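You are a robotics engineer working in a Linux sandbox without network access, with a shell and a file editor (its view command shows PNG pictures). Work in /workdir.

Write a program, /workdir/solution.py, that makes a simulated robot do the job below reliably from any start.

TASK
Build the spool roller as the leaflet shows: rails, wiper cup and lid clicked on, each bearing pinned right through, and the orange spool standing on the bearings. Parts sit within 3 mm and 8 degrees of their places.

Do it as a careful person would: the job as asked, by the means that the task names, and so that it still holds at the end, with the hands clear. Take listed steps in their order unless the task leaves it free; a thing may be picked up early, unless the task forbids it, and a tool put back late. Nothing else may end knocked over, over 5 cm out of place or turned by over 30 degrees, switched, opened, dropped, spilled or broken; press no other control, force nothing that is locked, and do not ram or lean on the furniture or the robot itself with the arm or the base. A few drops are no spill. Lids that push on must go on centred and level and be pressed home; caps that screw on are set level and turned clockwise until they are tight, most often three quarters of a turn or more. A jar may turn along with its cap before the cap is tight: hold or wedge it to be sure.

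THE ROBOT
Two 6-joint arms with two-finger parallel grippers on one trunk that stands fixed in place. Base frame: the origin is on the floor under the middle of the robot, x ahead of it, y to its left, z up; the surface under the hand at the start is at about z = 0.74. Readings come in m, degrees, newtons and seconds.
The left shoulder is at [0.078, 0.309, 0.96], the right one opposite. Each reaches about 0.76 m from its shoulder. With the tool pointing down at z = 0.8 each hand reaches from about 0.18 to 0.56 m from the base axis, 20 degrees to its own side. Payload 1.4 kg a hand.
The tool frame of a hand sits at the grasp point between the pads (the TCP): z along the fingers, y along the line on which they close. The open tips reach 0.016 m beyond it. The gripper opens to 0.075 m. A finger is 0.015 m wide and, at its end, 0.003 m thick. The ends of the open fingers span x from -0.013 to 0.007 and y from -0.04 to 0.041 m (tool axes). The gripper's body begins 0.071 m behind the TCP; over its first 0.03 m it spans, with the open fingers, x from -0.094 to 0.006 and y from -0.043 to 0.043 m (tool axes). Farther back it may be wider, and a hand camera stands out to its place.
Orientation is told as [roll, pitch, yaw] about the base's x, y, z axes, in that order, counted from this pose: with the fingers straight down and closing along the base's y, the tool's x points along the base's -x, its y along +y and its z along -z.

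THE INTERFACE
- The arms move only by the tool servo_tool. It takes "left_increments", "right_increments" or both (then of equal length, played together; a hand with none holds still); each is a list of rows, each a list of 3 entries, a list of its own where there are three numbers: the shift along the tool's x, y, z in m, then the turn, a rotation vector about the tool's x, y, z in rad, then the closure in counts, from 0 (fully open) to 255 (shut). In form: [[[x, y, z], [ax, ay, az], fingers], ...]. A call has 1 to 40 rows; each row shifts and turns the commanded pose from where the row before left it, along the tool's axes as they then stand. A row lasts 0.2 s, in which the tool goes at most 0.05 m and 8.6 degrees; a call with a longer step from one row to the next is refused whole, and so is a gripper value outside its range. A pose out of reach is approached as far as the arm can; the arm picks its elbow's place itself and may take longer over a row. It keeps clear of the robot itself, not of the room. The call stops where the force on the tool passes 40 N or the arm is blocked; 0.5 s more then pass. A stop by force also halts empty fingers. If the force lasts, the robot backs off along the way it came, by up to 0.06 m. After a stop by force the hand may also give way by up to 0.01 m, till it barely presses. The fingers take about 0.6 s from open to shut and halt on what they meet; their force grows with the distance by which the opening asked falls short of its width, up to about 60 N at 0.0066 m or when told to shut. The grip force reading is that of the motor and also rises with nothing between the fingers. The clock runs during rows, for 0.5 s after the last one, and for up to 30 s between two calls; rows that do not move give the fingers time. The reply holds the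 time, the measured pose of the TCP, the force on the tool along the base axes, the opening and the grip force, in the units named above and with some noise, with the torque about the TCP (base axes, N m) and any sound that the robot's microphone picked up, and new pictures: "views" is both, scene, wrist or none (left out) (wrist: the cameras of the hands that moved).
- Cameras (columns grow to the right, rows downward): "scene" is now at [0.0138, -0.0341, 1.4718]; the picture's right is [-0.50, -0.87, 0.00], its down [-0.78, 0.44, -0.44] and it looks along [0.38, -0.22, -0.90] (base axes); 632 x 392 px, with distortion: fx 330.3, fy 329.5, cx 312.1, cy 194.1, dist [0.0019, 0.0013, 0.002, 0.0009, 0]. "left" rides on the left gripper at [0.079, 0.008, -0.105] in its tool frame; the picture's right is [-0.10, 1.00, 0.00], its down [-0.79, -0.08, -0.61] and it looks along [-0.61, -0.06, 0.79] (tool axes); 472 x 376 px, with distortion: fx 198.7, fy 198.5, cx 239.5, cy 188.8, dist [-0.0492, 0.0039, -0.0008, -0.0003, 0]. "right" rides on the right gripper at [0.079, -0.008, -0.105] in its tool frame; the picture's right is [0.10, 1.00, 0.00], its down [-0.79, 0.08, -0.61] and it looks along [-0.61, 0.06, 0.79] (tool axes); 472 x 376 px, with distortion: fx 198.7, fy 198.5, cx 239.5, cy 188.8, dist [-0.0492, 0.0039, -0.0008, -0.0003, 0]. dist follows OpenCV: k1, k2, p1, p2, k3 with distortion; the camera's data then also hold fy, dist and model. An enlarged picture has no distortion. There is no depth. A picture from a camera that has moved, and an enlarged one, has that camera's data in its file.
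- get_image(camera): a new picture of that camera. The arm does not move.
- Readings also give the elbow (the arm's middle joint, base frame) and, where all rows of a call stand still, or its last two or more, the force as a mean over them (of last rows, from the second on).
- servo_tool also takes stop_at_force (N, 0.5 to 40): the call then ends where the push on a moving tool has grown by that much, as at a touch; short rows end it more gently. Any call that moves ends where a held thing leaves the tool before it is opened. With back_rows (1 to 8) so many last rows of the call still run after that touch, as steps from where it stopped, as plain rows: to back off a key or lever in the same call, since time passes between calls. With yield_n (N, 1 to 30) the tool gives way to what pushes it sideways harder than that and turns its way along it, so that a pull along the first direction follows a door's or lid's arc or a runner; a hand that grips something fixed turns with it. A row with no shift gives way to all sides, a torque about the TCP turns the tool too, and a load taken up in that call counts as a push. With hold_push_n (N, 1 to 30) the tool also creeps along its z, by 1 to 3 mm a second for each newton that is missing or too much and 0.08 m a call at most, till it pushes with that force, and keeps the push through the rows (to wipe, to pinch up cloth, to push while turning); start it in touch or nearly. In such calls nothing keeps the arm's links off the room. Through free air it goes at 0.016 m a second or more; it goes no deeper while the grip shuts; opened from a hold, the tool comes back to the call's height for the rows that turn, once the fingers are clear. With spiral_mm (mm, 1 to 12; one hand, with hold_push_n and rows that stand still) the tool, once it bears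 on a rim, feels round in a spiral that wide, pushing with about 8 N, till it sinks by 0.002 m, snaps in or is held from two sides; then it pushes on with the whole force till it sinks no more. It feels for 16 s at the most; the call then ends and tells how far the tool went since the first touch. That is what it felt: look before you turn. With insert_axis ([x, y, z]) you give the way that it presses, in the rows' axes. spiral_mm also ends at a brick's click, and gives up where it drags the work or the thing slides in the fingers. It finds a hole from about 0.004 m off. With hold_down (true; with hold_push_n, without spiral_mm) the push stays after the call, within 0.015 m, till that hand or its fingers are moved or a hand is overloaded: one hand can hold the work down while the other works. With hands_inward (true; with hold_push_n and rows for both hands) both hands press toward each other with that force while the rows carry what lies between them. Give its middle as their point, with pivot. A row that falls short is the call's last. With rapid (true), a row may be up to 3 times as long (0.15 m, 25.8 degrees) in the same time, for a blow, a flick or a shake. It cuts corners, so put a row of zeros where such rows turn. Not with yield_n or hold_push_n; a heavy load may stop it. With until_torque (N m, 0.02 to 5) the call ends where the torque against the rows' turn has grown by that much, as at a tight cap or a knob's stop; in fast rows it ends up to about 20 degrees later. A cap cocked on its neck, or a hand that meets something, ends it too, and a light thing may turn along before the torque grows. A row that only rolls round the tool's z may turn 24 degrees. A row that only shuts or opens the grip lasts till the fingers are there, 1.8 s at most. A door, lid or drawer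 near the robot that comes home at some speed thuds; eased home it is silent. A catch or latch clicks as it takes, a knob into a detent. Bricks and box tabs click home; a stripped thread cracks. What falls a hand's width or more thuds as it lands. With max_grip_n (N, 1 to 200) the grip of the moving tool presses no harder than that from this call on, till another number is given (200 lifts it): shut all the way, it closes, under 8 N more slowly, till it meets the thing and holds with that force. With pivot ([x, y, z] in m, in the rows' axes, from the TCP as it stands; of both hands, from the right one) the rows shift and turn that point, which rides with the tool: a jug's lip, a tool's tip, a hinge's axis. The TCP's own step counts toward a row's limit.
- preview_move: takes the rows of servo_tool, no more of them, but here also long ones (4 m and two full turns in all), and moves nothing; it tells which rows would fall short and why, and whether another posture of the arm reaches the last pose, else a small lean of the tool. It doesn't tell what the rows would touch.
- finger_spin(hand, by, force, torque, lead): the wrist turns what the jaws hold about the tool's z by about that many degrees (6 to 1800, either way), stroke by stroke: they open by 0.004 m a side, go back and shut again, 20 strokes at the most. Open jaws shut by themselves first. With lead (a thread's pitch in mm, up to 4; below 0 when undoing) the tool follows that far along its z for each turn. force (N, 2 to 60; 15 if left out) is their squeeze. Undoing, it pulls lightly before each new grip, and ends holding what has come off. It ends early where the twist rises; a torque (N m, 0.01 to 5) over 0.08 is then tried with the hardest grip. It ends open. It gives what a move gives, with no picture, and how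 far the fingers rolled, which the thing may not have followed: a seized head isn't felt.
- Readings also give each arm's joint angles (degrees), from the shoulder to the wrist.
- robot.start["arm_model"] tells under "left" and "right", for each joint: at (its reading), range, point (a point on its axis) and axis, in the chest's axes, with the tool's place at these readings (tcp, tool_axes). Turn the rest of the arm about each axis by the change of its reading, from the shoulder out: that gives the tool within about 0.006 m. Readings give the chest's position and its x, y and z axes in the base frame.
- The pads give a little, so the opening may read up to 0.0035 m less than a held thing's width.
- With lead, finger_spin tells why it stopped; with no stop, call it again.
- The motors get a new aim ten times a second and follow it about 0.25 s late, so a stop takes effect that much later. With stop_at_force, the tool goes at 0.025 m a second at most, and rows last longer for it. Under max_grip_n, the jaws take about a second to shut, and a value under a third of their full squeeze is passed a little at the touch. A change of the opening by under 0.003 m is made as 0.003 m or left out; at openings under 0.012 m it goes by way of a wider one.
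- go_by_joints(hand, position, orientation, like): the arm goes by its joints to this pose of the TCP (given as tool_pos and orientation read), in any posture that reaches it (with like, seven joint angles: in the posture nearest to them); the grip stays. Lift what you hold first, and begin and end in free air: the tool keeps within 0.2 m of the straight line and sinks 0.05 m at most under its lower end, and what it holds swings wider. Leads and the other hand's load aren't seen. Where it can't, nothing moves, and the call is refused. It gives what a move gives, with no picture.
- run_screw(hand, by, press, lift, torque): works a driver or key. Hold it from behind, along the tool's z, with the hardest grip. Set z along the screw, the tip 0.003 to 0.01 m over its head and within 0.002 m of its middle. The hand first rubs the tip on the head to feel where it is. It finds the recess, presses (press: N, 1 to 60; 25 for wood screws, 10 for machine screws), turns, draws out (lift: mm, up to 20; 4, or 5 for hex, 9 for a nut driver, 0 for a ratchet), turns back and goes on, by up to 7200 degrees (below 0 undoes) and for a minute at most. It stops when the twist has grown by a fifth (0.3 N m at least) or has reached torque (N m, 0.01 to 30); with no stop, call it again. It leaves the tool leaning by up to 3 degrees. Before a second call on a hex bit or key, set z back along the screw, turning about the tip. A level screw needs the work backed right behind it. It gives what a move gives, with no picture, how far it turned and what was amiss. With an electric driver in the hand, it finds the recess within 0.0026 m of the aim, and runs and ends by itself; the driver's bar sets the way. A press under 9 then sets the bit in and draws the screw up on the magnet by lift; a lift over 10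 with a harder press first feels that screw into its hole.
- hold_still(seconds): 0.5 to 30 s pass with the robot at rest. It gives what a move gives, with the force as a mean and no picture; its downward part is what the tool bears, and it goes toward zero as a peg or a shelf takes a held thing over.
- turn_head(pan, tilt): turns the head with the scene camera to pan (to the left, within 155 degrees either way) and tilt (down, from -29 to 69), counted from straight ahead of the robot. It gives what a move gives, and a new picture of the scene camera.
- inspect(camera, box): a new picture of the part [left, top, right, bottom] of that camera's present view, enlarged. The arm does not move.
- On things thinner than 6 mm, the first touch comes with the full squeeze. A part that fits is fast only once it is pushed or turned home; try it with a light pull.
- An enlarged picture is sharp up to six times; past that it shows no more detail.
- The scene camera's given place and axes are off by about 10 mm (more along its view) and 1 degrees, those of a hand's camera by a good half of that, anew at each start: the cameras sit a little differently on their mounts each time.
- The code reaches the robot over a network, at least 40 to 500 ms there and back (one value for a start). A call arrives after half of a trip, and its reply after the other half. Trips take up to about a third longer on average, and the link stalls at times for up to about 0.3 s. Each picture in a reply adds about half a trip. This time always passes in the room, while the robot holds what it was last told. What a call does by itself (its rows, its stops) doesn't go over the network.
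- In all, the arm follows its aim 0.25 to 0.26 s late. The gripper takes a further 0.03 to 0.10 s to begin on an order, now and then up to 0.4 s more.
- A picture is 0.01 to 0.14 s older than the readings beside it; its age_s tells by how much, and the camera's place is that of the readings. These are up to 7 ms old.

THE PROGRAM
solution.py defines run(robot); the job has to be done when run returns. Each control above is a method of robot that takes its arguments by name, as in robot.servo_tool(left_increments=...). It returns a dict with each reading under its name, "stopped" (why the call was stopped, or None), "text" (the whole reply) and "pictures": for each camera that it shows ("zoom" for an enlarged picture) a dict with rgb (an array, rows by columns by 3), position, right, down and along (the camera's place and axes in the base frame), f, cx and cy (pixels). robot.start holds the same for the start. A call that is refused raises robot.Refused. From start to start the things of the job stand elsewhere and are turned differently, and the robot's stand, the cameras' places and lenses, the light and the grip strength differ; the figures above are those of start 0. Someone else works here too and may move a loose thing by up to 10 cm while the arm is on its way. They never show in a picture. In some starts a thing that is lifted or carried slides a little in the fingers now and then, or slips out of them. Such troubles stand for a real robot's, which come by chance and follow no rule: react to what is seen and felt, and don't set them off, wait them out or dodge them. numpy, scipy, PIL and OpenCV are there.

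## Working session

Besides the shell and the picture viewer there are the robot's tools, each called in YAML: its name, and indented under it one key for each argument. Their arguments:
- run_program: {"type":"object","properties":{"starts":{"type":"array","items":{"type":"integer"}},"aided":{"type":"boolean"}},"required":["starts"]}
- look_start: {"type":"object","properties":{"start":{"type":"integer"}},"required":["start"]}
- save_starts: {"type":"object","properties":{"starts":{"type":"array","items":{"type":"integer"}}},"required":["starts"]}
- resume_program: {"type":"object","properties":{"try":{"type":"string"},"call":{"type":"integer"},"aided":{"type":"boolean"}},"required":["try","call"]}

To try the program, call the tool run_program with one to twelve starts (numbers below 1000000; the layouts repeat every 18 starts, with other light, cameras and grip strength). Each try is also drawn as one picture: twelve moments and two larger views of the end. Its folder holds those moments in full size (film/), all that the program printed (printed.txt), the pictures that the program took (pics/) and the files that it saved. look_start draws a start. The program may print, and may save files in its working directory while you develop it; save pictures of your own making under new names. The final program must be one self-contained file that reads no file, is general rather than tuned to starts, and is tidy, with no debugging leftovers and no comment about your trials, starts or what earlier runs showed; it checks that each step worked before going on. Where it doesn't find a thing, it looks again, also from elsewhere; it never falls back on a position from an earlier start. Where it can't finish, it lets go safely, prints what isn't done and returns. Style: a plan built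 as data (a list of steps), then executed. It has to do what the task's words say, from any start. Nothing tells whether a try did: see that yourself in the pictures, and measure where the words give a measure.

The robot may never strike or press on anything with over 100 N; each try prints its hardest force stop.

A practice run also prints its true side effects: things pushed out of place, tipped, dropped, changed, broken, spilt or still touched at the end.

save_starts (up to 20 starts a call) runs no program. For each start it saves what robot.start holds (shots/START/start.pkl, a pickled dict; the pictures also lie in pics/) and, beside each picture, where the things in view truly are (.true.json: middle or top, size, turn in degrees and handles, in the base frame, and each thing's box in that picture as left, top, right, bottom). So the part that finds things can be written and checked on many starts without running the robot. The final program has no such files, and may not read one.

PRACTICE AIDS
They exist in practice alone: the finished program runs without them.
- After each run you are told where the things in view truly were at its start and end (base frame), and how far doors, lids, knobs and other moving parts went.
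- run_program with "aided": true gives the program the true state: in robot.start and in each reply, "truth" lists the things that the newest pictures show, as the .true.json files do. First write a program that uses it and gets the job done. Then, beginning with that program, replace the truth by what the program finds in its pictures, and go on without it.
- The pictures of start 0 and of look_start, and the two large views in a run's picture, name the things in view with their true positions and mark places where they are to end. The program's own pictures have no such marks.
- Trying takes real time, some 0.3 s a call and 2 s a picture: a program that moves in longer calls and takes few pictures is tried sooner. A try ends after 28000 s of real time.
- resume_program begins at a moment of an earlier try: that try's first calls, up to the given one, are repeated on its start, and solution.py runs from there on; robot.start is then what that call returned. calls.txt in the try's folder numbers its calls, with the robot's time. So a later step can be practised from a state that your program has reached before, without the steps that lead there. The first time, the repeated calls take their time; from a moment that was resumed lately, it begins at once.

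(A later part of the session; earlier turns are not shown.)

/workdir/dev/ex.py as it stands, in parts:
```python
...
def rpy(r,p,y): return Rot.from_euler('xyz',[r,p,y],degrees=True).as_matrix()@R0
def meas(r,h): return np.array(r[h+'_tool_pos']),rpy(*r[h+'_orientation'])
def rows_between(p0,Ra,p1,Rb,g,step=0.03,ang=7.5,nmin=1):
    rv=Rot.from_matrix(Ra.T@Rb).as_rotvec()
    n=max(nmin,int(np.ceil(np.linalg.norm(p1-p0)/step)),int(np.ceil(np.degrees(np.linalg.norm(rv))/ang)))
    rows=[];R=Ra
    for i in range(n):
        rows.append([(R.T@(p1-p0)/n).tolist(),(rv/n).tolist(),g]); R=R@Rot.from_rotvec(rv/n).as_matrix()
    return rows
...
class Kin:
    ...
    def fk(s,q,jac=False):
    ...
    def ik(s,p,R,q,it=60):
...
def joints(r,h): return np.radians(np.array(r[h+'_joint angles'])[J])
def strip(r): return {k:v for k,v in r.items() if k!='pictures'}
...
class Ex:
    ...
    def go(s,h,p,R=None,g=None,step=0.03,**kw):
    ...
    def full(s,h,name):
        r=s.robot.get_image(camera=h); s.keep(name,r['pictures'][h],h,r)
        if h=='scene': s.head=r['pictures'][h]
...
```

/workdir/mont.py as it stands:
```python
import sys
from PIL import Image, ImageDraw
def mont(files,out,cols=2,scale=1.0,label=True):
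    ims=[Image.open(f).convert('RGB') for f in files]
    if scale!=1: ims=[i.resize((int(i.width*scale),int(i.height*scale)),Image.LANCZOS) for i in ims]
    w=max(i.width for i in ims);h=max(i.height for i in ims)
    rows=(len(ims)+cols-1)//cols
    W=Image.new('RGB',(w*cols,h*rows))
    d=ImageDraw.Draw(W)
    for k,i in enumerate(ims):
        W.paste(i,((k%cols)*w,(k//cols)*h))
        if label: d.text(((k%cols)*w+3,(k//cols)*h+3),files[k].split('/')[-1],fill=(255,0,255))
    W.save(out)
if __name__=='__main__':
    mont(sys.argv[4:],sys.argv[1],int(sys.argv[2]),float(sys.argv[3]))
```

```bash
cd /workdir; cat dev/eng.py; cat dev/meas.py; cat dev/dims.py; cat t7.py; cat t8.py; cat t4.py
```

```text
from scipy.spatial import ConvexHull
MM=0.001
EX,EY,EZ=np.eye(3)
def across(axis):
    u=unit(np.cross(axis,EX if abs(axis[0])<0.7 else EY)); return u,np.cross(axis,u)
class Shape:
    def __init__(s): s.lines=[];s.rings=[];s.tubes=[];s.solids=[];s.corners=np.zeros((0,3))
    def path(s,pts,closed=False):
        pts=np.array(pts,float)*MM
        s.lines+=list(zip(pts,np.roll(pts,-1,0)))[:None if closed else -1]; return s
    def solid(s,pts):
        pts=np.array(pts,float)*MM; s.corners=np.vstack([s.corners,pts])
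        eq=ConvexHull(pts).equations; s.solids.append(eq[np.unique(eq.round(6),axis=0,return_index=True)[1]]); return s
    def prism(s,outline,shift,edges=True):
        a=np.array(outline,float); b=a+shift
        if edges:
            s.path(a,True).path(b,True)
            for e in zip(a,b): s.path(e)
        return s.solid([*a,*b])
    def ring(s,centre,axis,r):
        s.rings.append((np.array(centre,float)*MM,np.array(axis,float),r*MM)); return s
    def lathe(s,origin,axis,profile,rings=()):
        origin=np.array(origin,float); u,v=across(axis); t=np.linspace(0,2*np.pi,20,endpoint=False)[:,None]
        for (h0,r0),(h1,r1) in zip(profile,profile[1:]):
            s.tubes.append(((origin+h0*axis)*MM,(origin+h1*axis)*MM,r0*MM,r1*MM))
        for k in rings: s.ring(origin+profile[k][0]*axis,axis,profile[k][1])
        return s.solid(np.vstack([origin+h*axis+r*(np.cos(t)*u+np.sin(t)*v) for h,r in profile]))
    def samples(s,eye,step,counts=None):
        segs=list(s.lines)
        for a,b,r0,r1 in s.tubes:
            ax=unit(b-a); h=(eye-a)@ax; out=eye-a-h*ax; dist=np.linalg.norm(out)
            c=(r0+(r1-r0)*h/np.linalg.norm(b-a))/max(dist,1e-9)
            if abs(c)<1:
                for sg in (-1,1):
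                    n=(c*out+sg*np.sqrt(1-c*c)*np.cross(ax,out))/dist; segs.append((a+r0*n,b+r1*n))
            else: segs+=[(a*.6+b*.4,b*.6+a*.4)]*2
        P=[];D=[];N=[]
        for a,b in segs:
            n=max(1,int(np.linalg.norm(b-a)/step)) if counts is None else counts[len(N)]; N.append(n)
            P.append(a+(np.arange(n)[:,None]+0.5)/n*(b-a)); D.append(np.tile(unit(b-a),(n,1)))
        for c,ax,r in s.rings:
            n=max(12,int(2*np.pi*r/step)) if counts is None else counts[len(N)]; N.append(n)
            t=np.linspace(0,2*np.pi,n,endpoint=False)[:,None]; u,v=across(ax)
            P.append(c+r*(np.cos(t)*u+np.sin(t)*v)); D.append(np.cos(t)*v-np.sin(t)*u)
        s.counts=N
        return np.vstack(P),np.vstack(D)
    def hides(s,P,eye,grow):
        hit=np.zeros(len(P),bool)
        for eq in s.solids:
            depth=P@eq[:,:3].T+eq[:,3]-grow; rate=(eye-P)@eq[:,:3].T; t=-depth/np.where(np.abs(rate)<1e-12,1e-12,rate)
            hit|=np.maximum(np.where(rate<0,t,-np.inf).max(1),0)<np.minimum(np.where(rate>=0,t,np.inf).min(1),1)
        return hit
def visible(view,shape,T,others=(),spacing=4,border=4):
    eye=view.T[:3,3]; step=spacing*np.linalg.norm(T[:3,3]-eye)/view.f
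    P,D=shape.samples(app(inv(T),eye),step); W=app(T,P); uv=view.px(W)
    ok=(app(inv(view.T),W)[:,2]>0.02)&(uv>border).all(1)&(uv<np.array(view.rgb.shape[1::-1])-1-border).all(1)
    ok[ok]=~shape.hides(P[ok],app(inv(T),eye),-0.15*MM)
    for sh,To in others: ok[ok]=~sh.hides(app(inv(To),W[ok]),app(inv(To),eye),0.8*MM)
    t=unit(view.px(W+1e-4*D@T[:3,:3].T)-uv)
    return P,uv,np.c_[-t[:,1],t[:,0]],ok
def sample(img,uv):
    flat=uv.reshape(1,-1,2).astype(np.float32); pad=-flat.shape[1]%1000
    flat=np.pad(flat,((0,0),(0,pad),(0,0))).reshape(-1,1000,2)
    out=cv2.remap(img,flat[...,0],flat[...,1],cv2.INTER_LINEAR,borderMode=cv2.BORDER_REPLICATE)
    out=out.reshape((-1,)+img.shape[2:]); return out[:len(out)-pad].reshape(uv.shape[:-1]+img.shape[2:])
def find_edges(view,uv,n,radius):
    if not hasattr(view,'soft'): view.soft=cv2.GaussianBlur(view.rgb.astype(np.float32),(0,0),0.7)
    s=np.arange(-radius-1.5,radius+1.6,0.5); t=np.c_[n[:,1],-n[:,0]]
    prof=sum(sample(view.soft,(uv+k*t)[:,None]+s[:,None]*n[:,None]) for k in (-1.5,0,1.5))/3
    g=np.linalg.norm(prof[:,4:]-prof[:,:-4],axis=2); level=prof[:,2:-2].mean(2); s=s[2:-2]
    peak=(g[:,1:-1]>=g[:,:-2])&(g[:,1:-1]>g[:,2:]); rel=(g/(level+30))[:,1:-1]
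    score=peak*np.minimum(rel,0.35)*np.exp(-0.5*(s[1:-1]/(0.6*radius))**2)
    k=score.argmax(1); i=np.arange(len(uv)); a,b,c=g[i,k],g[i,k+1],g[i,k+2]
    return s[k+1]+0.25*(a-c)/np.minimum(a-2*b+c,-1e-6),np.clip((rel[i,k]*peak[i,k]-0.04)/0.12,0,1)
def fit(view,shape,T,sd,others=(),prior=None,radii=(8,5,3,2,2)):
    prior=T if prior is None else prior; info=np.diag(1/np.r_[np.array(sd[:3])*MM,np.radians(sd[3:])]**2)
    for radius in radii:
        P,uv,n,ok=visible(view,shape,T,others); P,uv,n=P[ok],uv[ok],n[ok]
        if len(P)<8: return T,0.0,0
        off,w=find_edges(view,uv,n,radius); goal=(uv*n).sum(1)+off
        for scale in (radius/2,radius/3,radius/4):
            W=app(T,P); v=app(inv(view.T),W); r=(view.px(W)*n).sum(1)-goal
            g=np.c_[n,-(n*v[:,:2]).sum(1)/v[:,2]]*(view.f/v[:,2:])@view.T[:3,:3].T
            Jm=np.c_[g,np.cross(W-T[:3,3],g)]; wt=w/(1+(r/scale)**2)**2/max(scale,1)**2
            e=np.r_[T[:3,3]-prior[:3,3],Rot.from_matrix(T[:3,:3]@prior[:3,:3].T).as_rotvec()]
            st=-np.linalg.solve((Jm.T*wt)@Jm+info,(Jm.T*wt)@r+info@e)
            T=pose(rotv(st[3:])@T[:3,:3],T[:3,3]+st[:3])
    return T,float(np.mean((w>0.15)&(np.abs(r)<1.0))),len(P)
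def draw(view,items,scale=1.0,others=()):
    im=cv2.resize(view.rgb[...,::-1],None,fx=scale,fy=scale,interpolation=cv2.INTER_CUBIC)
    for k,(sh,T) in enumerate(items):
        P,uv,n,ok=visible(view,sh,T,[*items[:k],*items[k+1:],*others])
        for a in uv[ok]: cv2.circle(im,tuple(np.round(((a+.5)*scale-.5)*16).astype(int)),10,(0,0,255),-1,cv2.LINE_AA,4)
    return im
exec(open('dev/ex.py').read()); exec(open('dev/vis.py').read())
def world_views(path,groups,origin):
    P=pickle.load(open(path,'rb')); V={}
    for full,zs in groups.items():
        v=View(P[full]); T,inl,_=locate_on_grid(v,origin=origin); C=T@inv(v.T)
        if full in SHIFT: C[:3,3]+=SHIFT[full]
        for n in [full]+zs:
            V[n]=View(P[n]); V[n].T=C@V[n].T
    return V
SHIFT={'h0':[0,-0.02,0]}
def rect(v,O,U,Vv,ur,vr,s,step=10,gam=0.7):
    us=np.arange(ur[0],ur[1],1/s); vs=np.arange(vr[1],vr[0],-1/s); A,B=np.meshgrid(us,vs)
    uv=v.px(np.array(O)+A[...,None]/1000*np.array(U)+B[...,None]/1000*np.array(Vv)).astype(np.float32)
    im=cv2.remap(v.rgb[...,::-1],uv[...,0],uv[...,1],cv2.INTER_CUBIC); im=(255*(im/255.)**gam).astype(np.uint8)
    for x in range(int(np.ceil(ur[0]/step)*step),ur[1],step): cv2.line(im,(int((x-ur[0])*s),0),(int((x-ur[0])*s),2999),(90,90,200)); cv2.putText(im,str(x),(int((x-ur[0])*s),10),0,0.35,(0,255,255))
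    for z in range(int(np.ceil(vr[0]/step)*step),vr[1],step): cv2.line(im,(0,int((vr[1]-z)*s)),(2999,int((vr[1]-z)*s)),(90,90,200)); cv2.putText(im,str(z),(0,int((vr[1]-z)*s)),0,0.35,(0,255,255))
    return im
def stack(ims,out):
    w=max(i.shape[1] for i in ims); cv2.imwrite(out,np.vstack([np.pad(i,((0,4),(0,w-i.shape[1]),(0,0))) for i in ims]))
G7={'a0':['a_pegs','a_base'],'b0':['b_rail1','b_rails'],'c0':['c_rail','c_rail1','c_rail2'],'d0':['d_spool'],'f0':['f_cup','f_plug','f_bear'],'g0':['g_pin'],'h0':['h_pin','h_bear'],'i0':['i_pin','i_bear']}
exec(open('dev/meas.py').read()); exec(open('dev/eng.py').read())
from scipy.optimize import least_squares
def base_shape(p):
    s=Shape(); L,W,c,t=p['L'],p['W'],p['c'],p['t']
    s.prism([(x*a,y*b,0) for x,y,pts in ((1,1,0),(-1,1,1),(-1,-1,0),(1,-1,1)) for a,b in ([(L,W-c),(L-c,W)][::-1 if pts else 1])],(0,0,t))
    for x in (p['x0'],p['x1']):
        for y in (-p['y'],p['y']): s.lathe((x,y,t),EZ,[(0,p['r']),(p['h0'],p['r']),(p['h1'],p['r1'])],(0,2))
    sq=lambda a,z:[(p['xs']+i*a,j*a,z) for i,j in ((1,1),(-1,1),(-1,-1),(1,-1))]
    s.prism(sq(p['a'],t),(0,0,p['hs0'])); s.path(sq(p['a1'],t+p['hs1']),True).solid(sq(p['a'],t+p['hs0'])+sq(p['a1'],t+p['hs1']))
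    return s
def rail_shape(p):
    s=Shape(); L,H,h,l,W,w=p['L'],p['H'],p['h'],p['l'],p['W'],p['w']
    for sg in (-1,1):
        side=lambda y:[(-L,y,0),(-L,y,h),(-l,y,H),(l,y,H),(L,y,h),(L,y,0)]
        s.path(side(sg*W),True).path(side(sg*w)[1:5]).solid(side(sg*W)+side(sg*w))
        for e in (-1,1):
            s.path([(e*l,sg*w,H),(e*l,sg*W,H)]).path([(e*L,sg*w,h),(e*L,sg*W,h)])
            s.ring((e*p['xh'],sg*W,p['zh']),EY,p['rh']).ring((e*p['xh'],sg*w,p['zh']),EY,p['rh'])
        s.path([(sg*L,-W,0),(sg*L,W,0)])
        s.path([(sg*p['xp'],-w,p['ze']),(sg*p['xp'],w,p['ze'])]).path([(sg*L,-w,p['ze']),(sg*L,w,p['ze'])])
        s.solid([(sg*x,y,z) for x in (p['xp'],L) for y in (-W,W) for z in (0,p['ze'])])
        s.path([(sg*p['xm'],-w,p['zm']),(sg*p['xm'],w,p['zm'])])
        s.path([(sg*p['xm'],-w,p['zf']),(sg*p['xm'],w,p['zf'])])
    s.solid([(x,y,z) for x in (-p['xm'],p['xm']) for y in (-W,W) for z in (0,p['zm'])])
    s.solid([(x,y,z) for x in (-L,L) for y in (-W,W) for z in (0,p['zf'])])
    return s
def adjust(maker,p,free,obs,sd,rounds=(6,4,3,2,2),camsd=(0.3,0.1)):
    """obs: list of (pose, [views]); objects move with prior sd, each view with a small prior."""
    nv=sum(len(v) for _,v in obs); x=np.r_[[p[k] for k in free],np.zeros(6*len(obs)+6*nv)]; p0=x[:len(free)].copy()
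    def unpack(x):
        q=dict(p,**dict(zip(free,x))); sh=maker(q); out=[]; k=len(free)+6*len(obs)
        for i,(T,vs) in enumerate(obs):
            d=x[len(free)+6*i:][:6]; To=pose(rotv(np.radians(d[3:]))@T[:3,:3],T[:3,3]+d[:3]*MM)
            for v in vs:
                d=x[k:k+6]; k+=6; out.append((v,pose(rotv(np.radians(d[3:]))@To[:3,:3],To[:3,3]+d[:3]*MM)))
        return q,sh,out
    pri=np.r_[[3.]*len(free),list(sd)*len(obs),([camsd[0]]*3+[camsd[1]]*3)*nv]
    for rad in rounds:
        q,sh,out=unpack(x); M=[]
        for v,T in out:
            P,uv,n,ok=visible(v,sh,T,getattr(v,'others',())); off,w=find_edges(v,uv[ok],n[ok],rad*min(1,v.f/600)+0.5)
            M.append((list(sh.counts),ok,n[ok],(uv[ok]*n[ok]).sum(1)+off,w))
        def res(x):
            q,sh,out=unpack(x); o=[]
            for (v,T),(cn,ok,n,goal,w) in zip(out,M):
                P,_=sh.samples(app(inv(T),v.T[:3,3]),1,cn); o.append(((v.px(app(T,P[ok]))*n).sum(1)-goal)*np.sqrt(w))
            return np.concatenate(o)
        for it in range(2):
            r=res(x); Jm=np.array([(res(x+1e-3*e)-r)/1e-3 for e in np.eye(len(x))]).T
            for sc in (rad/3,)*1:
                wt=1/(1+(r/sc)**2)**2; H=(Jm.T*wt)@Jm+np.diag(1/pri**2)
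                x=x-np.linalg.solve(H,(Jm.T*wt)@r+(x-np.r_[p0,np.zeros(len(x)-len(free))])/pri**2)
    q,sh,out=unpack(x); sdv=np.sqrt(np.diag(np.linalg.inv(H)))
    print({k:'%.2f(%.2f)'%(q[k],s) for k,s in zip(free,sdv)}); print('poses',x[len(free):][:6*len(obs)].reshape(-1,6).round(2).tolist())
    return q,sh,out
def sheet(ims,cols,out):
    h=max(i.shape[0] for i in ims); w=max(i.shape[1] for i in ims); ims=[np.pad(i,((0,h-i.shape[0]),(0,w-i.shape[1]),(0,0))) for i in ims]
    ims+=[np.zeros_like(ims[0])]*(-len(ims)%cols)
    cv2.imwrite(out,np.vstack([np.hstack(ims[i:i+cols]) for i in range(0,len(ims),cols)]))
exec(open('dev/dims.py').read())
SHIFT={}
V=world_views('runs/007_start14/pics.pkl',G7,(0,0.01))
P9=pickle.load(open('runs/009_start9/pics.pkl','rb'))
V9=world_views('runs/009_start9/pics.pkl',{'right_fing0_z2':['right_fing0_p'],'left_fing0_z2':['left_fing200_z6']},(0,0.01))
pb=dict(L=91,W=36,c=9,t=11.8,x0=8,x1=38,y=20.5,r=4,r1=2.8,h0=7,h1=9,xs=-71,a=5,a1=3.5,hs0=7,hs1=9)
q,sh,out=adjust(base_shape,pb,list(pb),[(pose(np.eye(3),(0.4325,0.0402,0.74)),[V[n] for n in('b0','c0','a_pegs','a_base','c_rail','f0')]+list(V9.values())[:2])],(3,3,.01,.01,.01,1),rounds=(6,4,3,2,2))
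ims=[draw(v,[(sh,T)]) for v,T in out[-1:]]
pr=dict(L=62,H=35.3,h=21.8,l=51,W=10.25,w=5.15,xh=42,zh=26.8,rh=5,xp=57.6,ze=21.8,xm=26.4,zm=18,zf=11.3)
q,sh,out=adjust(rail_shape,pr,['xm','zm','zf'],[(pose(Rz(6.43),(0.451,-0.0331,0.74)),[V[n] for n in('b_rail1','b_rails','c_rail','c_rail1','c_rail2','a_base')])],(3,3,.01,.01,.01,1),rounds=(6,4,3,2,2))
ims+=[draw(v,[(sh,T)]) for v,T in out[:1]]
def pin_shape(p):
    s=Shape().lathe((0,0,0),EX,[(-p['hl'],p['R']-p['c']),(-p['hl']+p['c'],p['R']),(0,p['R'])],(0,2))
    return s.lathe((0,0,0),EX,[(0,p['r']),(p['l']-p['tl'],p['r']),(p['l'],p['rt'])],(2,))
pp=dict(hl=12,R=8,c=0.8,r=4.7,l=23,tl=2.5,rt=3)
q,sh,out=adjust(pin_shape,pp,list(pp),[(pose(Rz(-90),(0.3535,0.2655,0.759)),[V[n] for n in('g_pin','h_pin','i_pin')])],(3,3,2,.01,2,2),rounds=(14,10,6,4,3,2,2))
ims+=[draw(v,[(sh,T)]) for v,T in out]
def bearing_shape(p):
    s=Shape().lathe((0,0,0),EY,[(-p['w'],p['R']),(p['w'],p['R'])],(0,1))
    for y in (-p['w'],p['w']):
        for r in ('r0','r1','r2'): s.ring((0,y,0),EY,p[r])
    return s
pp=dict(w=4.5,R=15,r0=5,r1=7.5,r2=13)
rack=(Shape().prism([(-120,-15,0),(120,-15,0),(120,15,0),(-120,15,0)],(0,0,12)),pose(np.eye(3),(0.431,0.19,0.74)))
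for n in ('h_bear','i_bear','f_bear'): V[n].others=[rack]
q,sh,out=adjust(bearing_shape,pp,list(pp),[(pose(np.eye(3),(0.3995,0.19,0.758)),[V[n] for n in('h_bear','i_bear')]),(pose(np.eye(3),(0.3355,0.19,0.758)),[V[n] for n in('f_bear',)])],(3,3,2,2,.01,2),rounds=(10,6,4,3,2,2))
ims+=[draw(v,[(sh,T)],others=[rack]) for v,T in out[:2]]
def cup_shape(p):
    s=Shape().lathe((0,0,0),EZ,[(0,p['R']),(p['h'],p['R'])],(0,1)).ring((0,0,p['H']),EZ,p['ri']).ring((0,0,p['H']),EZ,p['rj'])
    return s.lathe((0,0,0),EZ,[(p['h'],p['r']),(p['H']-p['c'],p['r']),(p['H'],p['rt'])],(0,1))
pp=dict(R=15,h=21,H=28,r=12.3,rt=11.3,c=1,ri=10,rj=11.3)
q,sh,out=adjust(cup_shape,pp,['R','h','r','ri','rj'],[(pose(np.eye(3),(0.2795,0.158,0.74)),[V[n] for n in('f_cup','f0','g0')])],(3,3,.01,.01,.01,.01),rounds=(10,6,4,3,2,2))
ims+=[draw(v,[(sh,T)]) for v,T in out[:1]]
def plug_shape(p): return Shape().lathe((0,0,0),EZ,[(0,p['rb']),(p['cb'],p['R']),(p['H']-p['c'],p['R']),(p['H'],p['rt'])],(1,3))
pp=dict(R=9.5,rb=8.5,cb=1,H=26,c=1,rt=8.5)
q,sh,out=adjust(plug_shape,pp,['R','cb','c','rt'],[(pose(np.eye(3),(0.3335,0.131,0.74)),[V[n] for n in('f_plug','f0','g0')])],(3,3,.01,.01,.01,.01),rounds=(10,6,4,3,2,2))
ims+=[draw(v,[(sh,T)]) for v,T in out[:1]]
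sheet(ims,3,'v/a.png')
exec(open('dev/dims.py').read())
def finger_pair(p,gap):
    s=Shape(); g=gap/2
    for sg in (-1,1):
        Y=lambda pts:[(x,sg*(y+g),z) for x,y,z in pts]
        A,B,C=(p['xa'],p['ya'],p['za']),(p['xb'],p['ya'],p['za']),(p['xc'],p['yc'],-30)
        if gap>30: s.path(Y([A,B,C]))
        s.path(Y([(p['xd'],p['yd'],12.5),(p['xe'],p['ye'],-5)]))
        if gap>60: s.path(Y([(5,p['yk'],-14),(5,p['yf'],-32)]))
        s.path(Y([(p['xt'],0.9,p['zt']),(p['xt'],2.0,p['zt'])]))
        s.solid(Y([(-50,50,-90),(-51,50,-90),(-50,51,-90),(-50,50,-91)]))
    return s
p=dict(xa=6,za=14.5,ya=0,xb=-4,xc=-38,yc=0,xd=6,yd=3.3,xe=6.5,ye=6.2,yk=8.5,yf=17,xt=6.8,zt=14.6)
obs=[]
init={(9,'right'):[-2.3,.1,.6],(9,'left'):[-3.8,5,9.5],(15,'right'):[-4,0,3.6],(15,'left'):[-1,-.5,-10]}
for st in (9,15):
    P=pickle.load(open(f'runs/009_start{st}/pics.pkl','rb')); S=pickle.load(open(f'shots/{st}/start.pkl','rb'))
    for h in ('right','left'):
        pp,RR=meas(S,h); M=inv(pose(RR,pp))@View(S['pictures'][h]).T
        vs=[]
        for n in P:
            if n.startswith(h+'_fing') and '255' not in n:
                v=View(P[n]); v.T=M; v.gap=P[n]['reading'][h+'_finger_gap']*1000; vs.append(v)
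        # coarse: search translation on the open z2 picture
        v=vs[0]; sh=finger_pair(p,75); g=cv2.GaussianBlur(v.rgb.astype(np.float32).mean(2),(0,0),1.5); best=(-1e9,)
        Pp,D=sh.samples(M[:3,3],0.002)
        for dx in np.arange(-10,10.1,1):
          for dy in np.arange(-10,10.1,1):
            for dz in np.arange(-14,14.1,2):
                t=M[:3,:3]@[dx*MM,dy*MM,dz*MM]; uv=v.px(Pp+t); tt=unit(v.px(Pp+t+1e-4*D)-uv); n=np.c_[-tt[:,1],tt[:,0]]
                a,b=sample(g,uv+2*n),sample(g,uv-2*n); sc=np.minimum(np.abs(a-b)/(a+b+20),0.3).mean()
                if sc>best[0]: best=(sc,t)
        print(st,h,best, -M[:3,:3].T@best[1])
        obs.append((pose(np.eye(3),best[1]),vs))
# joint fit with per-view gap
free=list(p); x=np.r_[[p[k] for k in free],np.zeros(6*len(obs))]; x0=x.copy(); pri=np.r_[[3.]*len(free),[3,3,3,.3,.3,.3]*len(obs)]
def unpack(x):
    q=dict(zip(free,x)); out=[]
    for i,(T,vs) in enumerate(obs):
        d=x[len(free)+6*i:][:6]; To=pose(rotv(np.radians(d[3:])),T[:3,3]+d[:3]*MM)
        out+=[(v,finger_pair(q,v.gap),To) for v in vs]
    return q,out
for rad in (14,10,6,4,3,2):
    q,out=unpack(x); Ms=[]
    for v,sh,T in out:
        Pp,uv,n,ok=visible(v,sh,T); off,w=find_edges(v,uv[ok],n[ok],rad*min(1,v.f/900)+0.5)
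        if 0: ok2=np.ones(len(Pp),bool); c=np.cumsum([0]+sh.counts); ok2[c[0]:c[1]]=ok2[c[3]:c[4]]=False; w=w*np.where(ok2[ok],1,0.3*(v.gap>5))
        Ms.append((list(sh.counts),ok,n[ok],(uv[ok]*n[ok]).sum(1)+off,w))
    def res(x):
        return np.concatenate([((v.px(app(T,sh.samples(np.zeros(3),1,cn)[0][ok]))*n).sum(1)-goal)*np.sqrt(w) for (v,sh,T),(cn,ok,n,goal,w) in zip(unpack(x)[1],Ms)])
    r=res(x); Jm=np.array([(res(x+1e-3*e)-r)/1e-3 for e in np.eye(len(x))]).T
    dx=np.zeros(len(x))
    for it in range(4):
        rr=r+Jm@dx; wt=1/(1+(rr/(rad/3))**2)**2; dx=dx-np.linalg.solve((Jm.T*wt)@Jm+np.diag(1/pri**2),(Jm.T*wt)@rr+(x+dx-x0)/pri**2)
    x=x+dx
q,out=unpack(x); print({k:round(float(v),2) for k,v in q.items()}); print(np.median(np.abs(res(x))))
for i,(T,vs) in enumerate(obs):
    d=x[len(free)+6*i:][:6]; print((-vs[0].T[:3,:3].T@(T[:3,3]*1000+d[:3])).round(2),d[3:].round(2))
ims=[draw(v,[(sh,T)]) for v,sh,T in [out[k] for k in (0,1,2,5,6,12)]]
sheet(ims,3,'v/a.png')
exec(open('dev/ex.py').read()); exec(open('dev/vis.py').read())
from scipy.optimize import least_squares
np.set_printoptions(precision=2)
for run,st in (('009_start9',9),('009_start15',15)):
    P=pickle.load(open(f'runs/{run}/pics.pkl','rb')); S=pickle.load(open(f'shots/{st}/start.pkl','rb'))
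    for h in ('right','left'):
        K=Kin(S['arm_model'][h]); D=[]
        for k in range(22):
            p=P[f'{h}_{k:02d}']; v=View(p); T,inl,bold=locate_on_grid(v)
            r=p['reading']; q=K.ik(*meas(r,h),joints(r,h))[0]
            if inl<0.8: print('bad',k,inl); continue
            pp,RR=K.fk(q); D.append((q,inv(pose(RR,pp))@v.T,T,v.T))
        def model(x,q,M):
            pp,RR,Jm=K.fk(q,True); g=Jm[2]  # gravity lever
            pp,RR=K.fk(q+x[:6]+np.r_[0,x[14:17]*g[1:4],0,0]); return pose(RR,pp)@M@pose(rotv(x[9:12]),x[6:9])
        def res(x,wxy,flex,raw=False):
            o=[]
            for q,M,T,_ in D:
                Tm=model(x,q,M); e=T[:3,3]-Tm[:3,3]; e[:2]+=x[12:14]; e[:2]-=0.02*np.round(e[:2]/0.02)
                o.append(np.r_[e*1000,np.degrees(Rot.from_matrix(T[:3,:3]@Tm[:3,:3].T).as_rotvec())])
            o=np.array(o)
            if raw: return o
            return np.r_[(o*[wxy,wxy,1,5,5,5]).ravel(),x[:6]/0.05,x[6:9]/0.005,x[9:12]/0.01,x[12:14]/0.02,x[14:17]/flex]
        raw=np.array([np.r_[(T[:3,3]-V[:3,3])*1000,np.degrees(Rot.from_matrix(T[:3,:3]@V[:3,:3].T).as_rotvec())] for _,_,T,V in D])
        print(run,h,'raw mean',raw.mean(0),'sd',raw.std(0))
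        for flex in (1e-6,0.1):
            best=None
            x0=least_squares(res,np.zeros(17),args=(0,flex)).x
            for ox in (-.007,0,.007):
              for oy in (-.007,0,.007):
                x=x0.copy(); x[12:14]=ox,oy
                f=least_squares(res,x,args=(1,flex),loss='soft_l1',max_nfev=15)
                if best is None or f.cost<best.cost: best=f
            x=best.x; print('   flex',flex,'dq',np.degrees(x[:6]),'mount',x[6:9]*1000,np.degrees(x[9:12]),'orig',x[12:14]*1000,'fl',x[14:17],'res sd',res(x,1,flex,True).std(0))
```

View /workdir/start0/pics/000_scene.png

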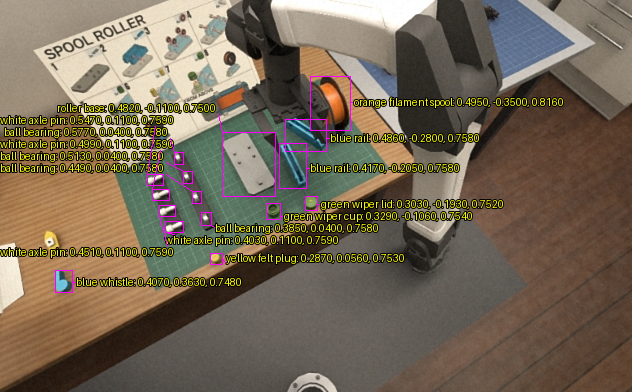

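```bash
cd /workdir; ls runs/004_start14 runs/007_start14 shots/0 shots/0/pics; python3 -c "
import json
d=json.load(open('shots/0/pics/000_scene.true.json'))
for t in (d if isinstance(d,list) else d.get('things',d)): print(t)
"; cat runs/007_start14/printed.txt | tail -40
```

```text
runs/004_start14:
base.png
calls.txt
film
film.png
l1.png
l2.png
l3.png
l4.png
l5.png
leaf.png
parts.png
pics
printed.txt
racks.png
small.png
solution.py
spool.png

runs/007_start14:
a0.png
a_base.png
a_fing.png
a_pegs.png
a_sq.png
b0.png
b_rail1.png
b_rails.png
c0.png
c_rail.png
c_rail1.png
c_rail2.png
calls.txt
d0.png
d_spool.png
e_lid.png
f0.png
f_bear.png
f_cup.png
f_plug.png
film
film.png
g0.png
g_pin.png
h0.png
h_bear.png
h_pin.png
i0.png
i_bear.png
i_pin.png
log.pkl
log.txt
pics
pics.pkl
printed.txt
solution.py

shots/0:
pics
start.pkl

shots/0/pics:
000_left.json
000_left.png
000_left.true.json
000_right.json
000_right.png
000_right.true.json
000_scene.json
000_scene.png
000_scene.true.json
{'name': 'ball bearing', 'centre': [0.385, 0.04, 0.758], 'size': [0.03, 0.03, 0.009], 'yaw': 0.0, 'tilt': 90, 'foot_top_z': [0.742, 0.774], 'box': [201, 212, 211, 225]}
{'name': 'white axle pin', 'centre': [0.403, 0.11, 0.759], 'size': [0.016, 0.016, 0.035], 'yaw': 0.0, 'tilt': 90, 'foot_top_z': [0.751, 0.767], 'box': [165, 221, 183, 232]}
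{'name': 'ball bearing', 'centre': [0.449, 0.04, 0.758], 'size': [0.03, 0.03, 0.009], 'yaw': 0.0, 'tilt': 90, 'foot_top_z': [0.742, 0.774], 'box': [192, 191, 201, 203]}
{'name': 'white axle pin', 'centre': [0.451, 0.11, 0.759], 'size': [0.016, 0.016, 0.035], 'yaw': 180.0, 'tilt': 90, 'foot_top_z': [0.751, 0.767], 'box': [159, 205, 175, 216]}
{'name': 'ball bearing', 'centre': [0.513, 0.04, 0.758], 'size': [0.03, 0.03, 0.009], 'yaw': 0.0, 'tilt': 90, 'foot_top_z': [0.742, 0.774], 'box': [183, 171, 192, 183]}
{'name': 'white axle pin', 'centre': [0.499, 0.11, 0.759], 'size': [0.016, 0.016, 0.035], 'yaw': 180.0, 'tilt': 90, 'foot_top_z': [0.751, 0.767], 'box': [152, 189, 169, 200]}
{'name': 'ball bearing', 'centre': [0.577, 0.04, 0.758], 'size': [0.03, 0.03, 0.009], 'yaw': 0.0, 'tilt': 90, 'foot_top_z': [0.742, 0.774], 'box': [174, 152, 183, 164]}
{'name': 'white axle pin', 'centre': [0.547, 0.11, 0.759], 'size': [0.016, 0.016, 0.035], 'yaw': 0.0, 'tilt': 90, 'foot_top_z': [0.751, 0.767], 'box': [147, 174, 163, 185]}
{'name': 'yellow felt plug', 'centre': [0.287, 0.056, 0.753], 'size': [0.019, 0.019, 0.026], 'yaw': 147.0, 'tilt': 0, 'foot_top_z': [0.74, 0.766], 'box': [210, 253, 222, 264]}
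{'name': 'orange filament spool', 'centre': [0.495, -0.35, 0.816], 'size': [0.14, 0.14, 0.044], 'yaw': -85.0, 'tilt': 90, 'foot_top_z': [0.746, 0.886], 'box': [310, 76, 350, 130]}
{'name': 'blue rail', 'centre': [0.417, -0.205, 0.758], 'size': [0.02, 0.124, 0.036], 'yaw': -95.0, 'tilt': 0, 'foot_top_z': [0.74, 0.775], 'box': [279, 143, 306, 188]}
{'name': 'blue rail', 'centre': [0.486, -0.28, 0.758], 'size': [0.02, 0.124, 0.036], 'yaw': -68.0, 'tilt': 0, 'foot_top_z': [0.74, 0.775], 'box': [285, 119, 326, 151]}
{'name': 'green wiper cup', 'centre': [0.329, -0.106, 0.754], 'size': [0.03, 0.03, 0.028], 'yaw': -105.0, 'tilt': 0, 'foot_top_z': [0.74, 0.768], 'box': [266, 203, 280, 219]}
{'name': 'green wiper lid', 'centre': [0.303, -0.193, 0.752], 'size': [0.03, 0.03, 0.024], 'yaw': -178.0, 'tilt': 0, 'foot_top_z': [0.74, 0.764], 'box': [305, 196, 317, 210]}
{'name': 'blue whistle', 'centre': [0.407, 0.363, 0.748], 'size': [0.048, 0.024, 0.017], 'yaw': -10.0, 'tilt': 0, 'foot_top_z': [0.74, 0.757], 'box': [55, 270, 72, 292]}
{'name': 'roller base', 'centre': [0.482, -0.11, 0.75], 'size': [0.072, 0.182, 0.021], 'yaw': -90.0, 'tilt': 0, 'foot_top_z': [0.74, 0.761], 'box': [222, 132, 275, 196]}
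```

```bash
cd /workdir; python3 mont.py v/a.png 2 1.2 runs/004_start14/leaf.png runs/004_start14/l1.png runs/004_start14/l2.png runs/004_start14/l3.png runs/004_start14/l4.png runs/004_start14/l5.png; python3 mont.py v/b.png 3 1.0 runs/007_start14/{d0,d_spool,e_lid,f_cup,f_plug,a_pegs,h_pin,h_bear,b_rail1}.png
```

```text
(no output)
```

View /workdir/v/a.png

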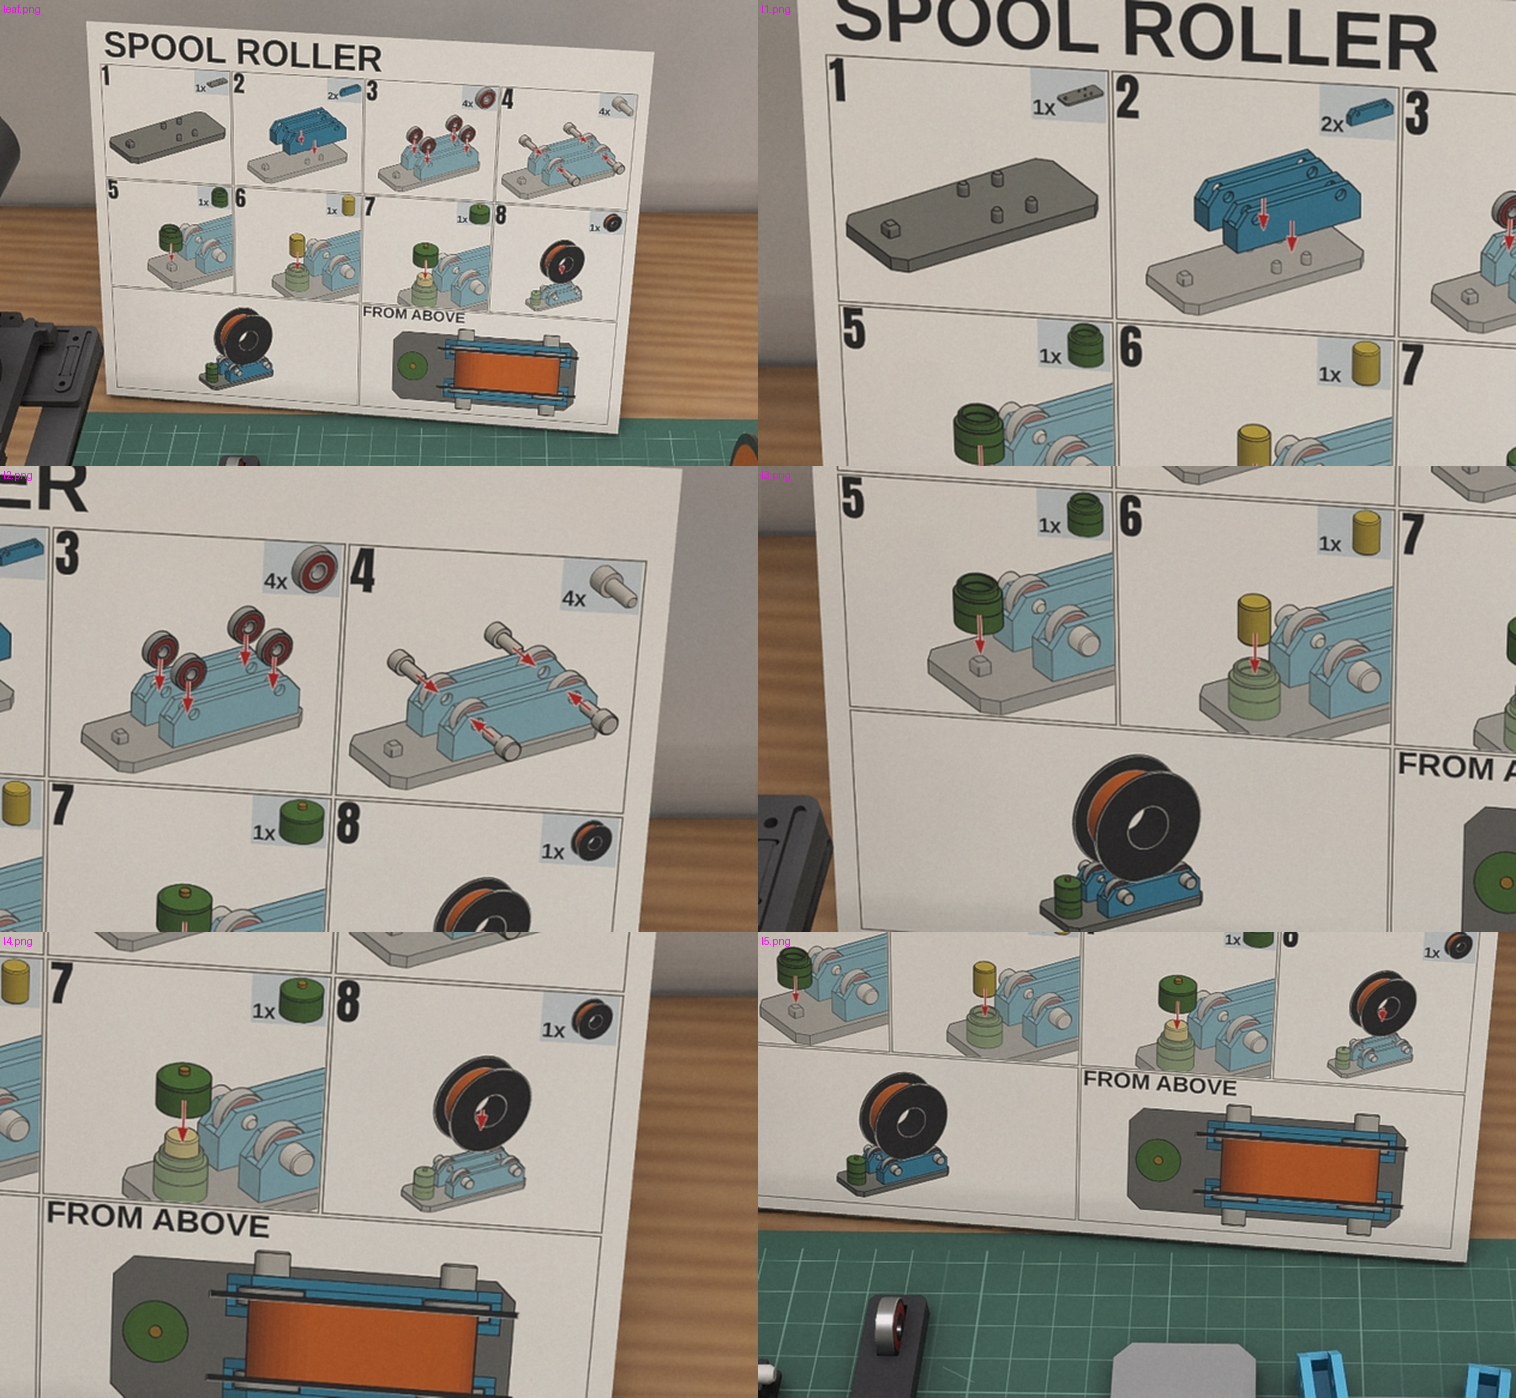

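View /workdir/v/b.png

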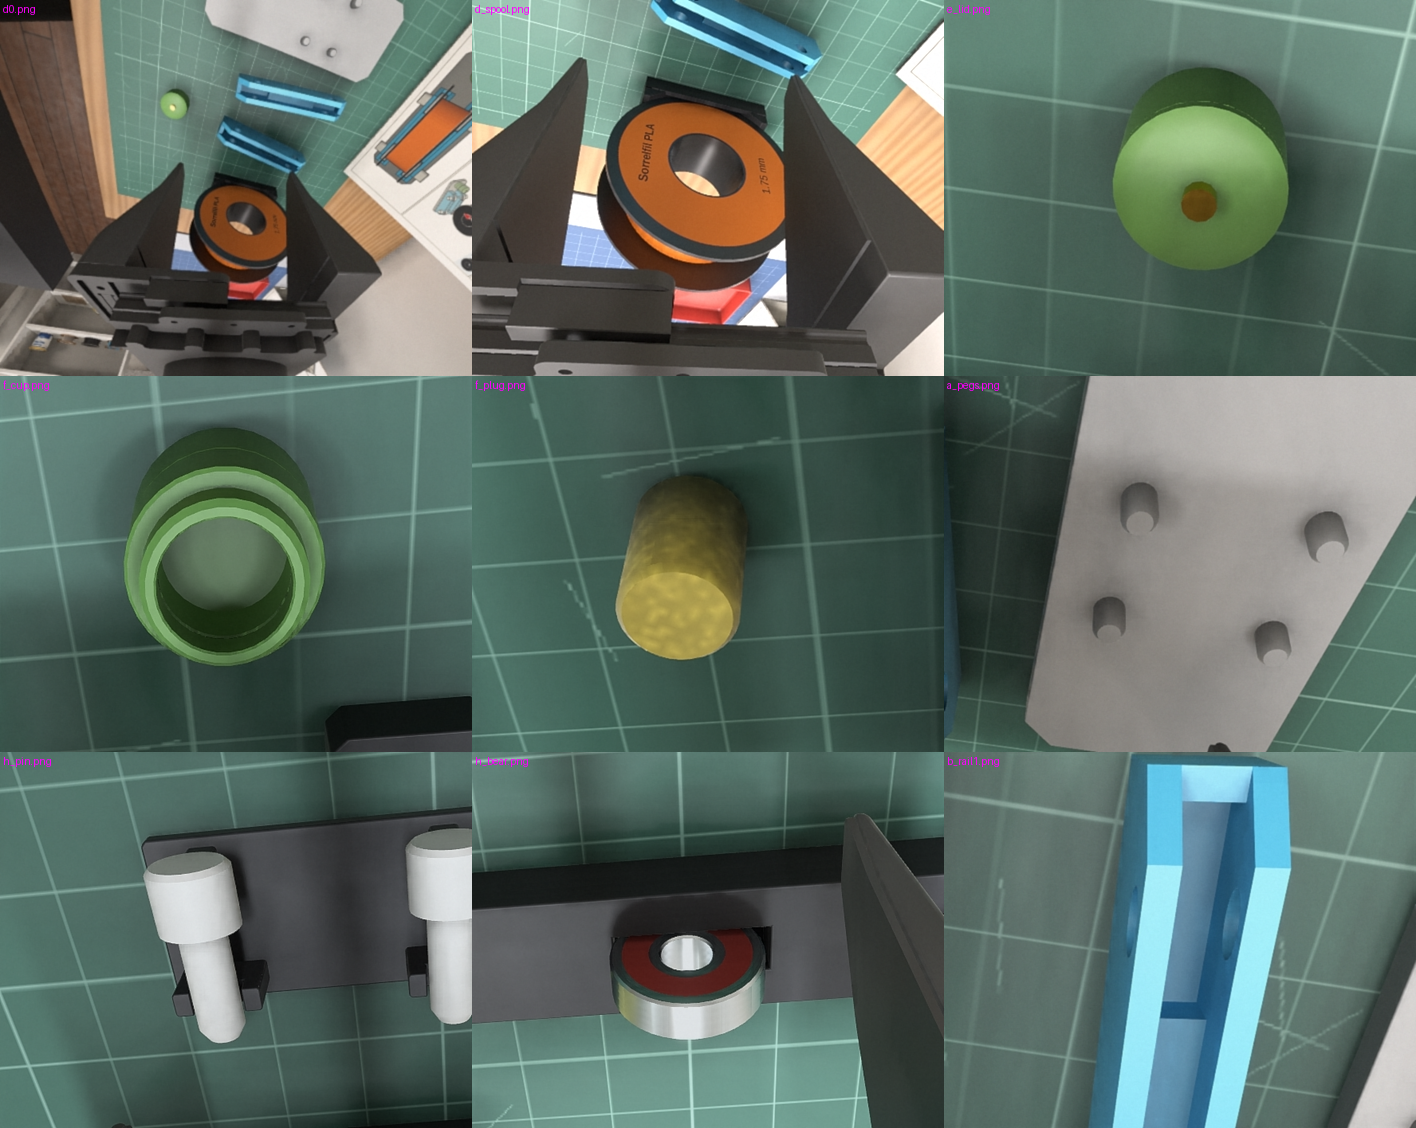

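```bash
cd /workdir; cat dev/ex.py > solution.py; cat >> solution.py <<'EOF'
def run(robot):
    E=Ex(robot); L=[]
    def qmeas(h):
        return E.K[h].ik(*meas(E.r,h),joints(E.r,h))[0]
    def step(qs,n=1,wait=0,tag=''):
        kw={}
        for h,q in qs.items():
            p,R=E.K[h].fk(q); rows=rows_between(*E.cmd[h],p,R,0,nmin=n)+[[[0,0,0],[0,0,0],0]]*wait; kw[h+'_increments']=rows; E.cmd[h]=(p,R)
        E.r=robot.servo_tool(**kw)
        L.append((tag,{h:(qs[h].copy(),qmeas(h),strip(E.r)) for h in qs}))
    for k,(pl,pr) in enumerate([(([0.40,0.25,0.92],rpy(0,0,0)),([0.40,-0.15,0.94],rpy(0,-10,0))),(([0.52,0.2,0.86],rpy(0,-30,0)),([0.36,-0.12,0.88],rpy(0,0,60)))]):
        E.go('left',*pl); E.go('right',*pr)
        q0={h:E.K[h].ik(*E.cmd[h],joints(E.r,h))[0] for h in E.K}
        seq=list(np.arange(0,2.01,0.125))+list(np.arange(2,-1.01,-0.125))+list(np.arange(-1,1.01,0.25))
        for a in seq:
            step({h:q0[h]+np.radians(a)*np.array([1,-1,1,1,1,1]) for h in q0},tag=k)
    pickle.dump(L,open('L.pkl','wb'))
EOF
```

```text
(no output)
```

run_program:
  starts: [14]
  aided: true

```text
start 14: the program ran to its end; ended at 91 s after 106 calls; force stops 0; side effects: none; picture: runs/010_start14/film.png
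truly, at the start (base frame, m): ball bearing middle [0.335, 0.19, 0.758], turned 0.0 degrees; white axle pin middle [0.353, 0.26, 0.759], turned 0.0 degrees; ball bearing middle [0.399, 0.19, 0.758], turned 0.0 degrees; white axle pin middle [0.401, 0.26, 0.759], turned 180.0 degrees; ball bearing middle [0.463, 0.19, 0.758], turned 0.0 degrees; white axle pin middle [0.449, 0.26, 0.759], turned 180.0 degrees; ball bearing middle [0.527, 0.19, 0.758], turned 0.0 degrees; white axle pin middle [0.497, 0.26, 0.759], turned 0.0 degrees; yellow felt plug middle [0.333, 0.131, 0.753], turned 61.0 degrees; orange filament spool middle [0.445, -0.2, 0.816], turned -85.0 degrees; blue rail middle [0.45, -0.033, 0.758], turned -84.0 degrees; blue rail middle [0.444, -0.102, 0.758], turned -99.0 degrees; green wiper cup middle [0.279, 0.158, 0.754], turned 68.0 degrees; green wiper lid middle [0.325, -0.082, 0.752], turned -90.0 degrees; blue whistle middle [0.357, 0.513, 0.748], turned -10.0 degrees; roller base middle [0.432, 0.04, 0.75], turned -90.0 degrees
truly, at the end (base frame, m): ball bearing middle [0.335, 0.19, 0.758], turned 0.0 degrees; white axle pin middle [0.353, 0.26, 0.759], turned 0.0 degrees; ball bearing middle [0.399, 0.19, 0.758], turned 0.0 degrees; white axle pin middle [0.401, 0.26, 0.759], turned 180.0 degrees; ball bearing middle [0.463, 0.19, 0.758], turned 0.0 degrees; white axle pin middle [0.449, 0.26, 0.759], turned 180.0 degrees; ball bearing middle [0.527, 0.19, 0.758], turned 0.0 degrees; white axle pin middle [0.497, 0.26, 0.759], turned 0.0 degrees; yellow felt plug middle [0.333, 0.131, 0.753], turned 61.0 degrees; orange filament spool middle [0.445, -0.2, 0.816], turned -85.0 degrees; blue rail middle [0.45, -0.033, 0.758], turned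 -84.0 degrees; blue rail middle [0.444, -0.102, 0.758], turned -99.0 degrees; green wiper cup middle [0.279, 0.158, 0.754], turned 68.0 degrees; green wiper lid middle [0.325, -0.082, 0.752], turned -90.0 degrees; leaflet middle [0.693, 0.094, 0.873], turned -95.0 degrees; roller base middle [0.432, 0.04, 0.75], turned -90.0 degrees
```

```bash
cd /workdir; cat > dev/plot.py <<'EOF'
import numpy as np, cv2
def plot(series,w=300,h=220,title='',dots=True):
    im=np.full((h,w,3),255,np.uint8); allp=np.vstack([np.c_[x,y] for x,y in series]); lo,hi=allp.min(0),allp.max(0); hi=np.maximum(hi,lo+1e-9)
    cols=[(200,0,0),(0,0,220),(0,150,0),(0,140,255),(160,0,160),(90,90,90)]
    f=lambda P:np.c_[35+(P[:,0]-lo[0])/(hi[0]-lo[0])*(w-45),h-20-(P[:,1]-lo[1])/(hi[1]-lo[1])*(h-40)].round().astype(np.int32)
    if lo[1]<0<hi[1]: cv2.polylines(im,[f(np.array([[lo[0],0],[hi[0],0]]))],False,(200,200,200))
    for k,(x,y) in enumerate(series):
        P=f(np.c_[x,y]); cv2.polylines(im,[P],False,cols[k%6],1,cv2.LINE_AA)
        if dots:
            for p in P: cv2.circle(im,tuple(p),1,cols[k%6],-1)
    for t,p in (('%.3g'%hi[1],(0,24)),('%.3g'%lo[1],(0,h-20)),('%.3g'%lo[0],(35,h-5)),('%.3g'%hi[0],(w-40,h-5)),(title,(50,12))): cv2.putText(im,t,p,0,0.38,(0,0,0))
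    return im
def sheet(ims,cols,out):
    h=max(i.shape[0] for i in ims); w=max(i.shape[1] for i in ims); ims=[np.pad(i,((0,h-i.shape[0]),(0,w-i.shape[1]),(0,0))) for i in ims]
    ims+=[np.zeros_like(ims[0])]*(-len(ims)%cols)
    cv2.imwrite(out,np.vstack([np.hstack(ims[i:i+cols]) for i in range(0,len(ims),cols)]))
EOF
cat > t10.py <<'EOF'
exec(open('dev/plot.py').read()); import pickle
L=pickle.load(open('runs/010_start14/L.pkl','rb')); ims=[]
for tag in (0,1):
  for h in ('left','right'):
    c=np.degrees([l[1][h][0] for l in L if l[0]==tag]); m=np.degrees([l[1][h][1] for l in L if l[0]==tag])
    for j in range(6): ims.append(plot([(c[:,j]-c[0,j],m[:,j]-c[0,j])],w=250,h=200,title=f'{tag} {h} j{j}'))
sheet(ims,6,'v/a.png')
EOF
python3 t10.py
```

```text
(no output)
```

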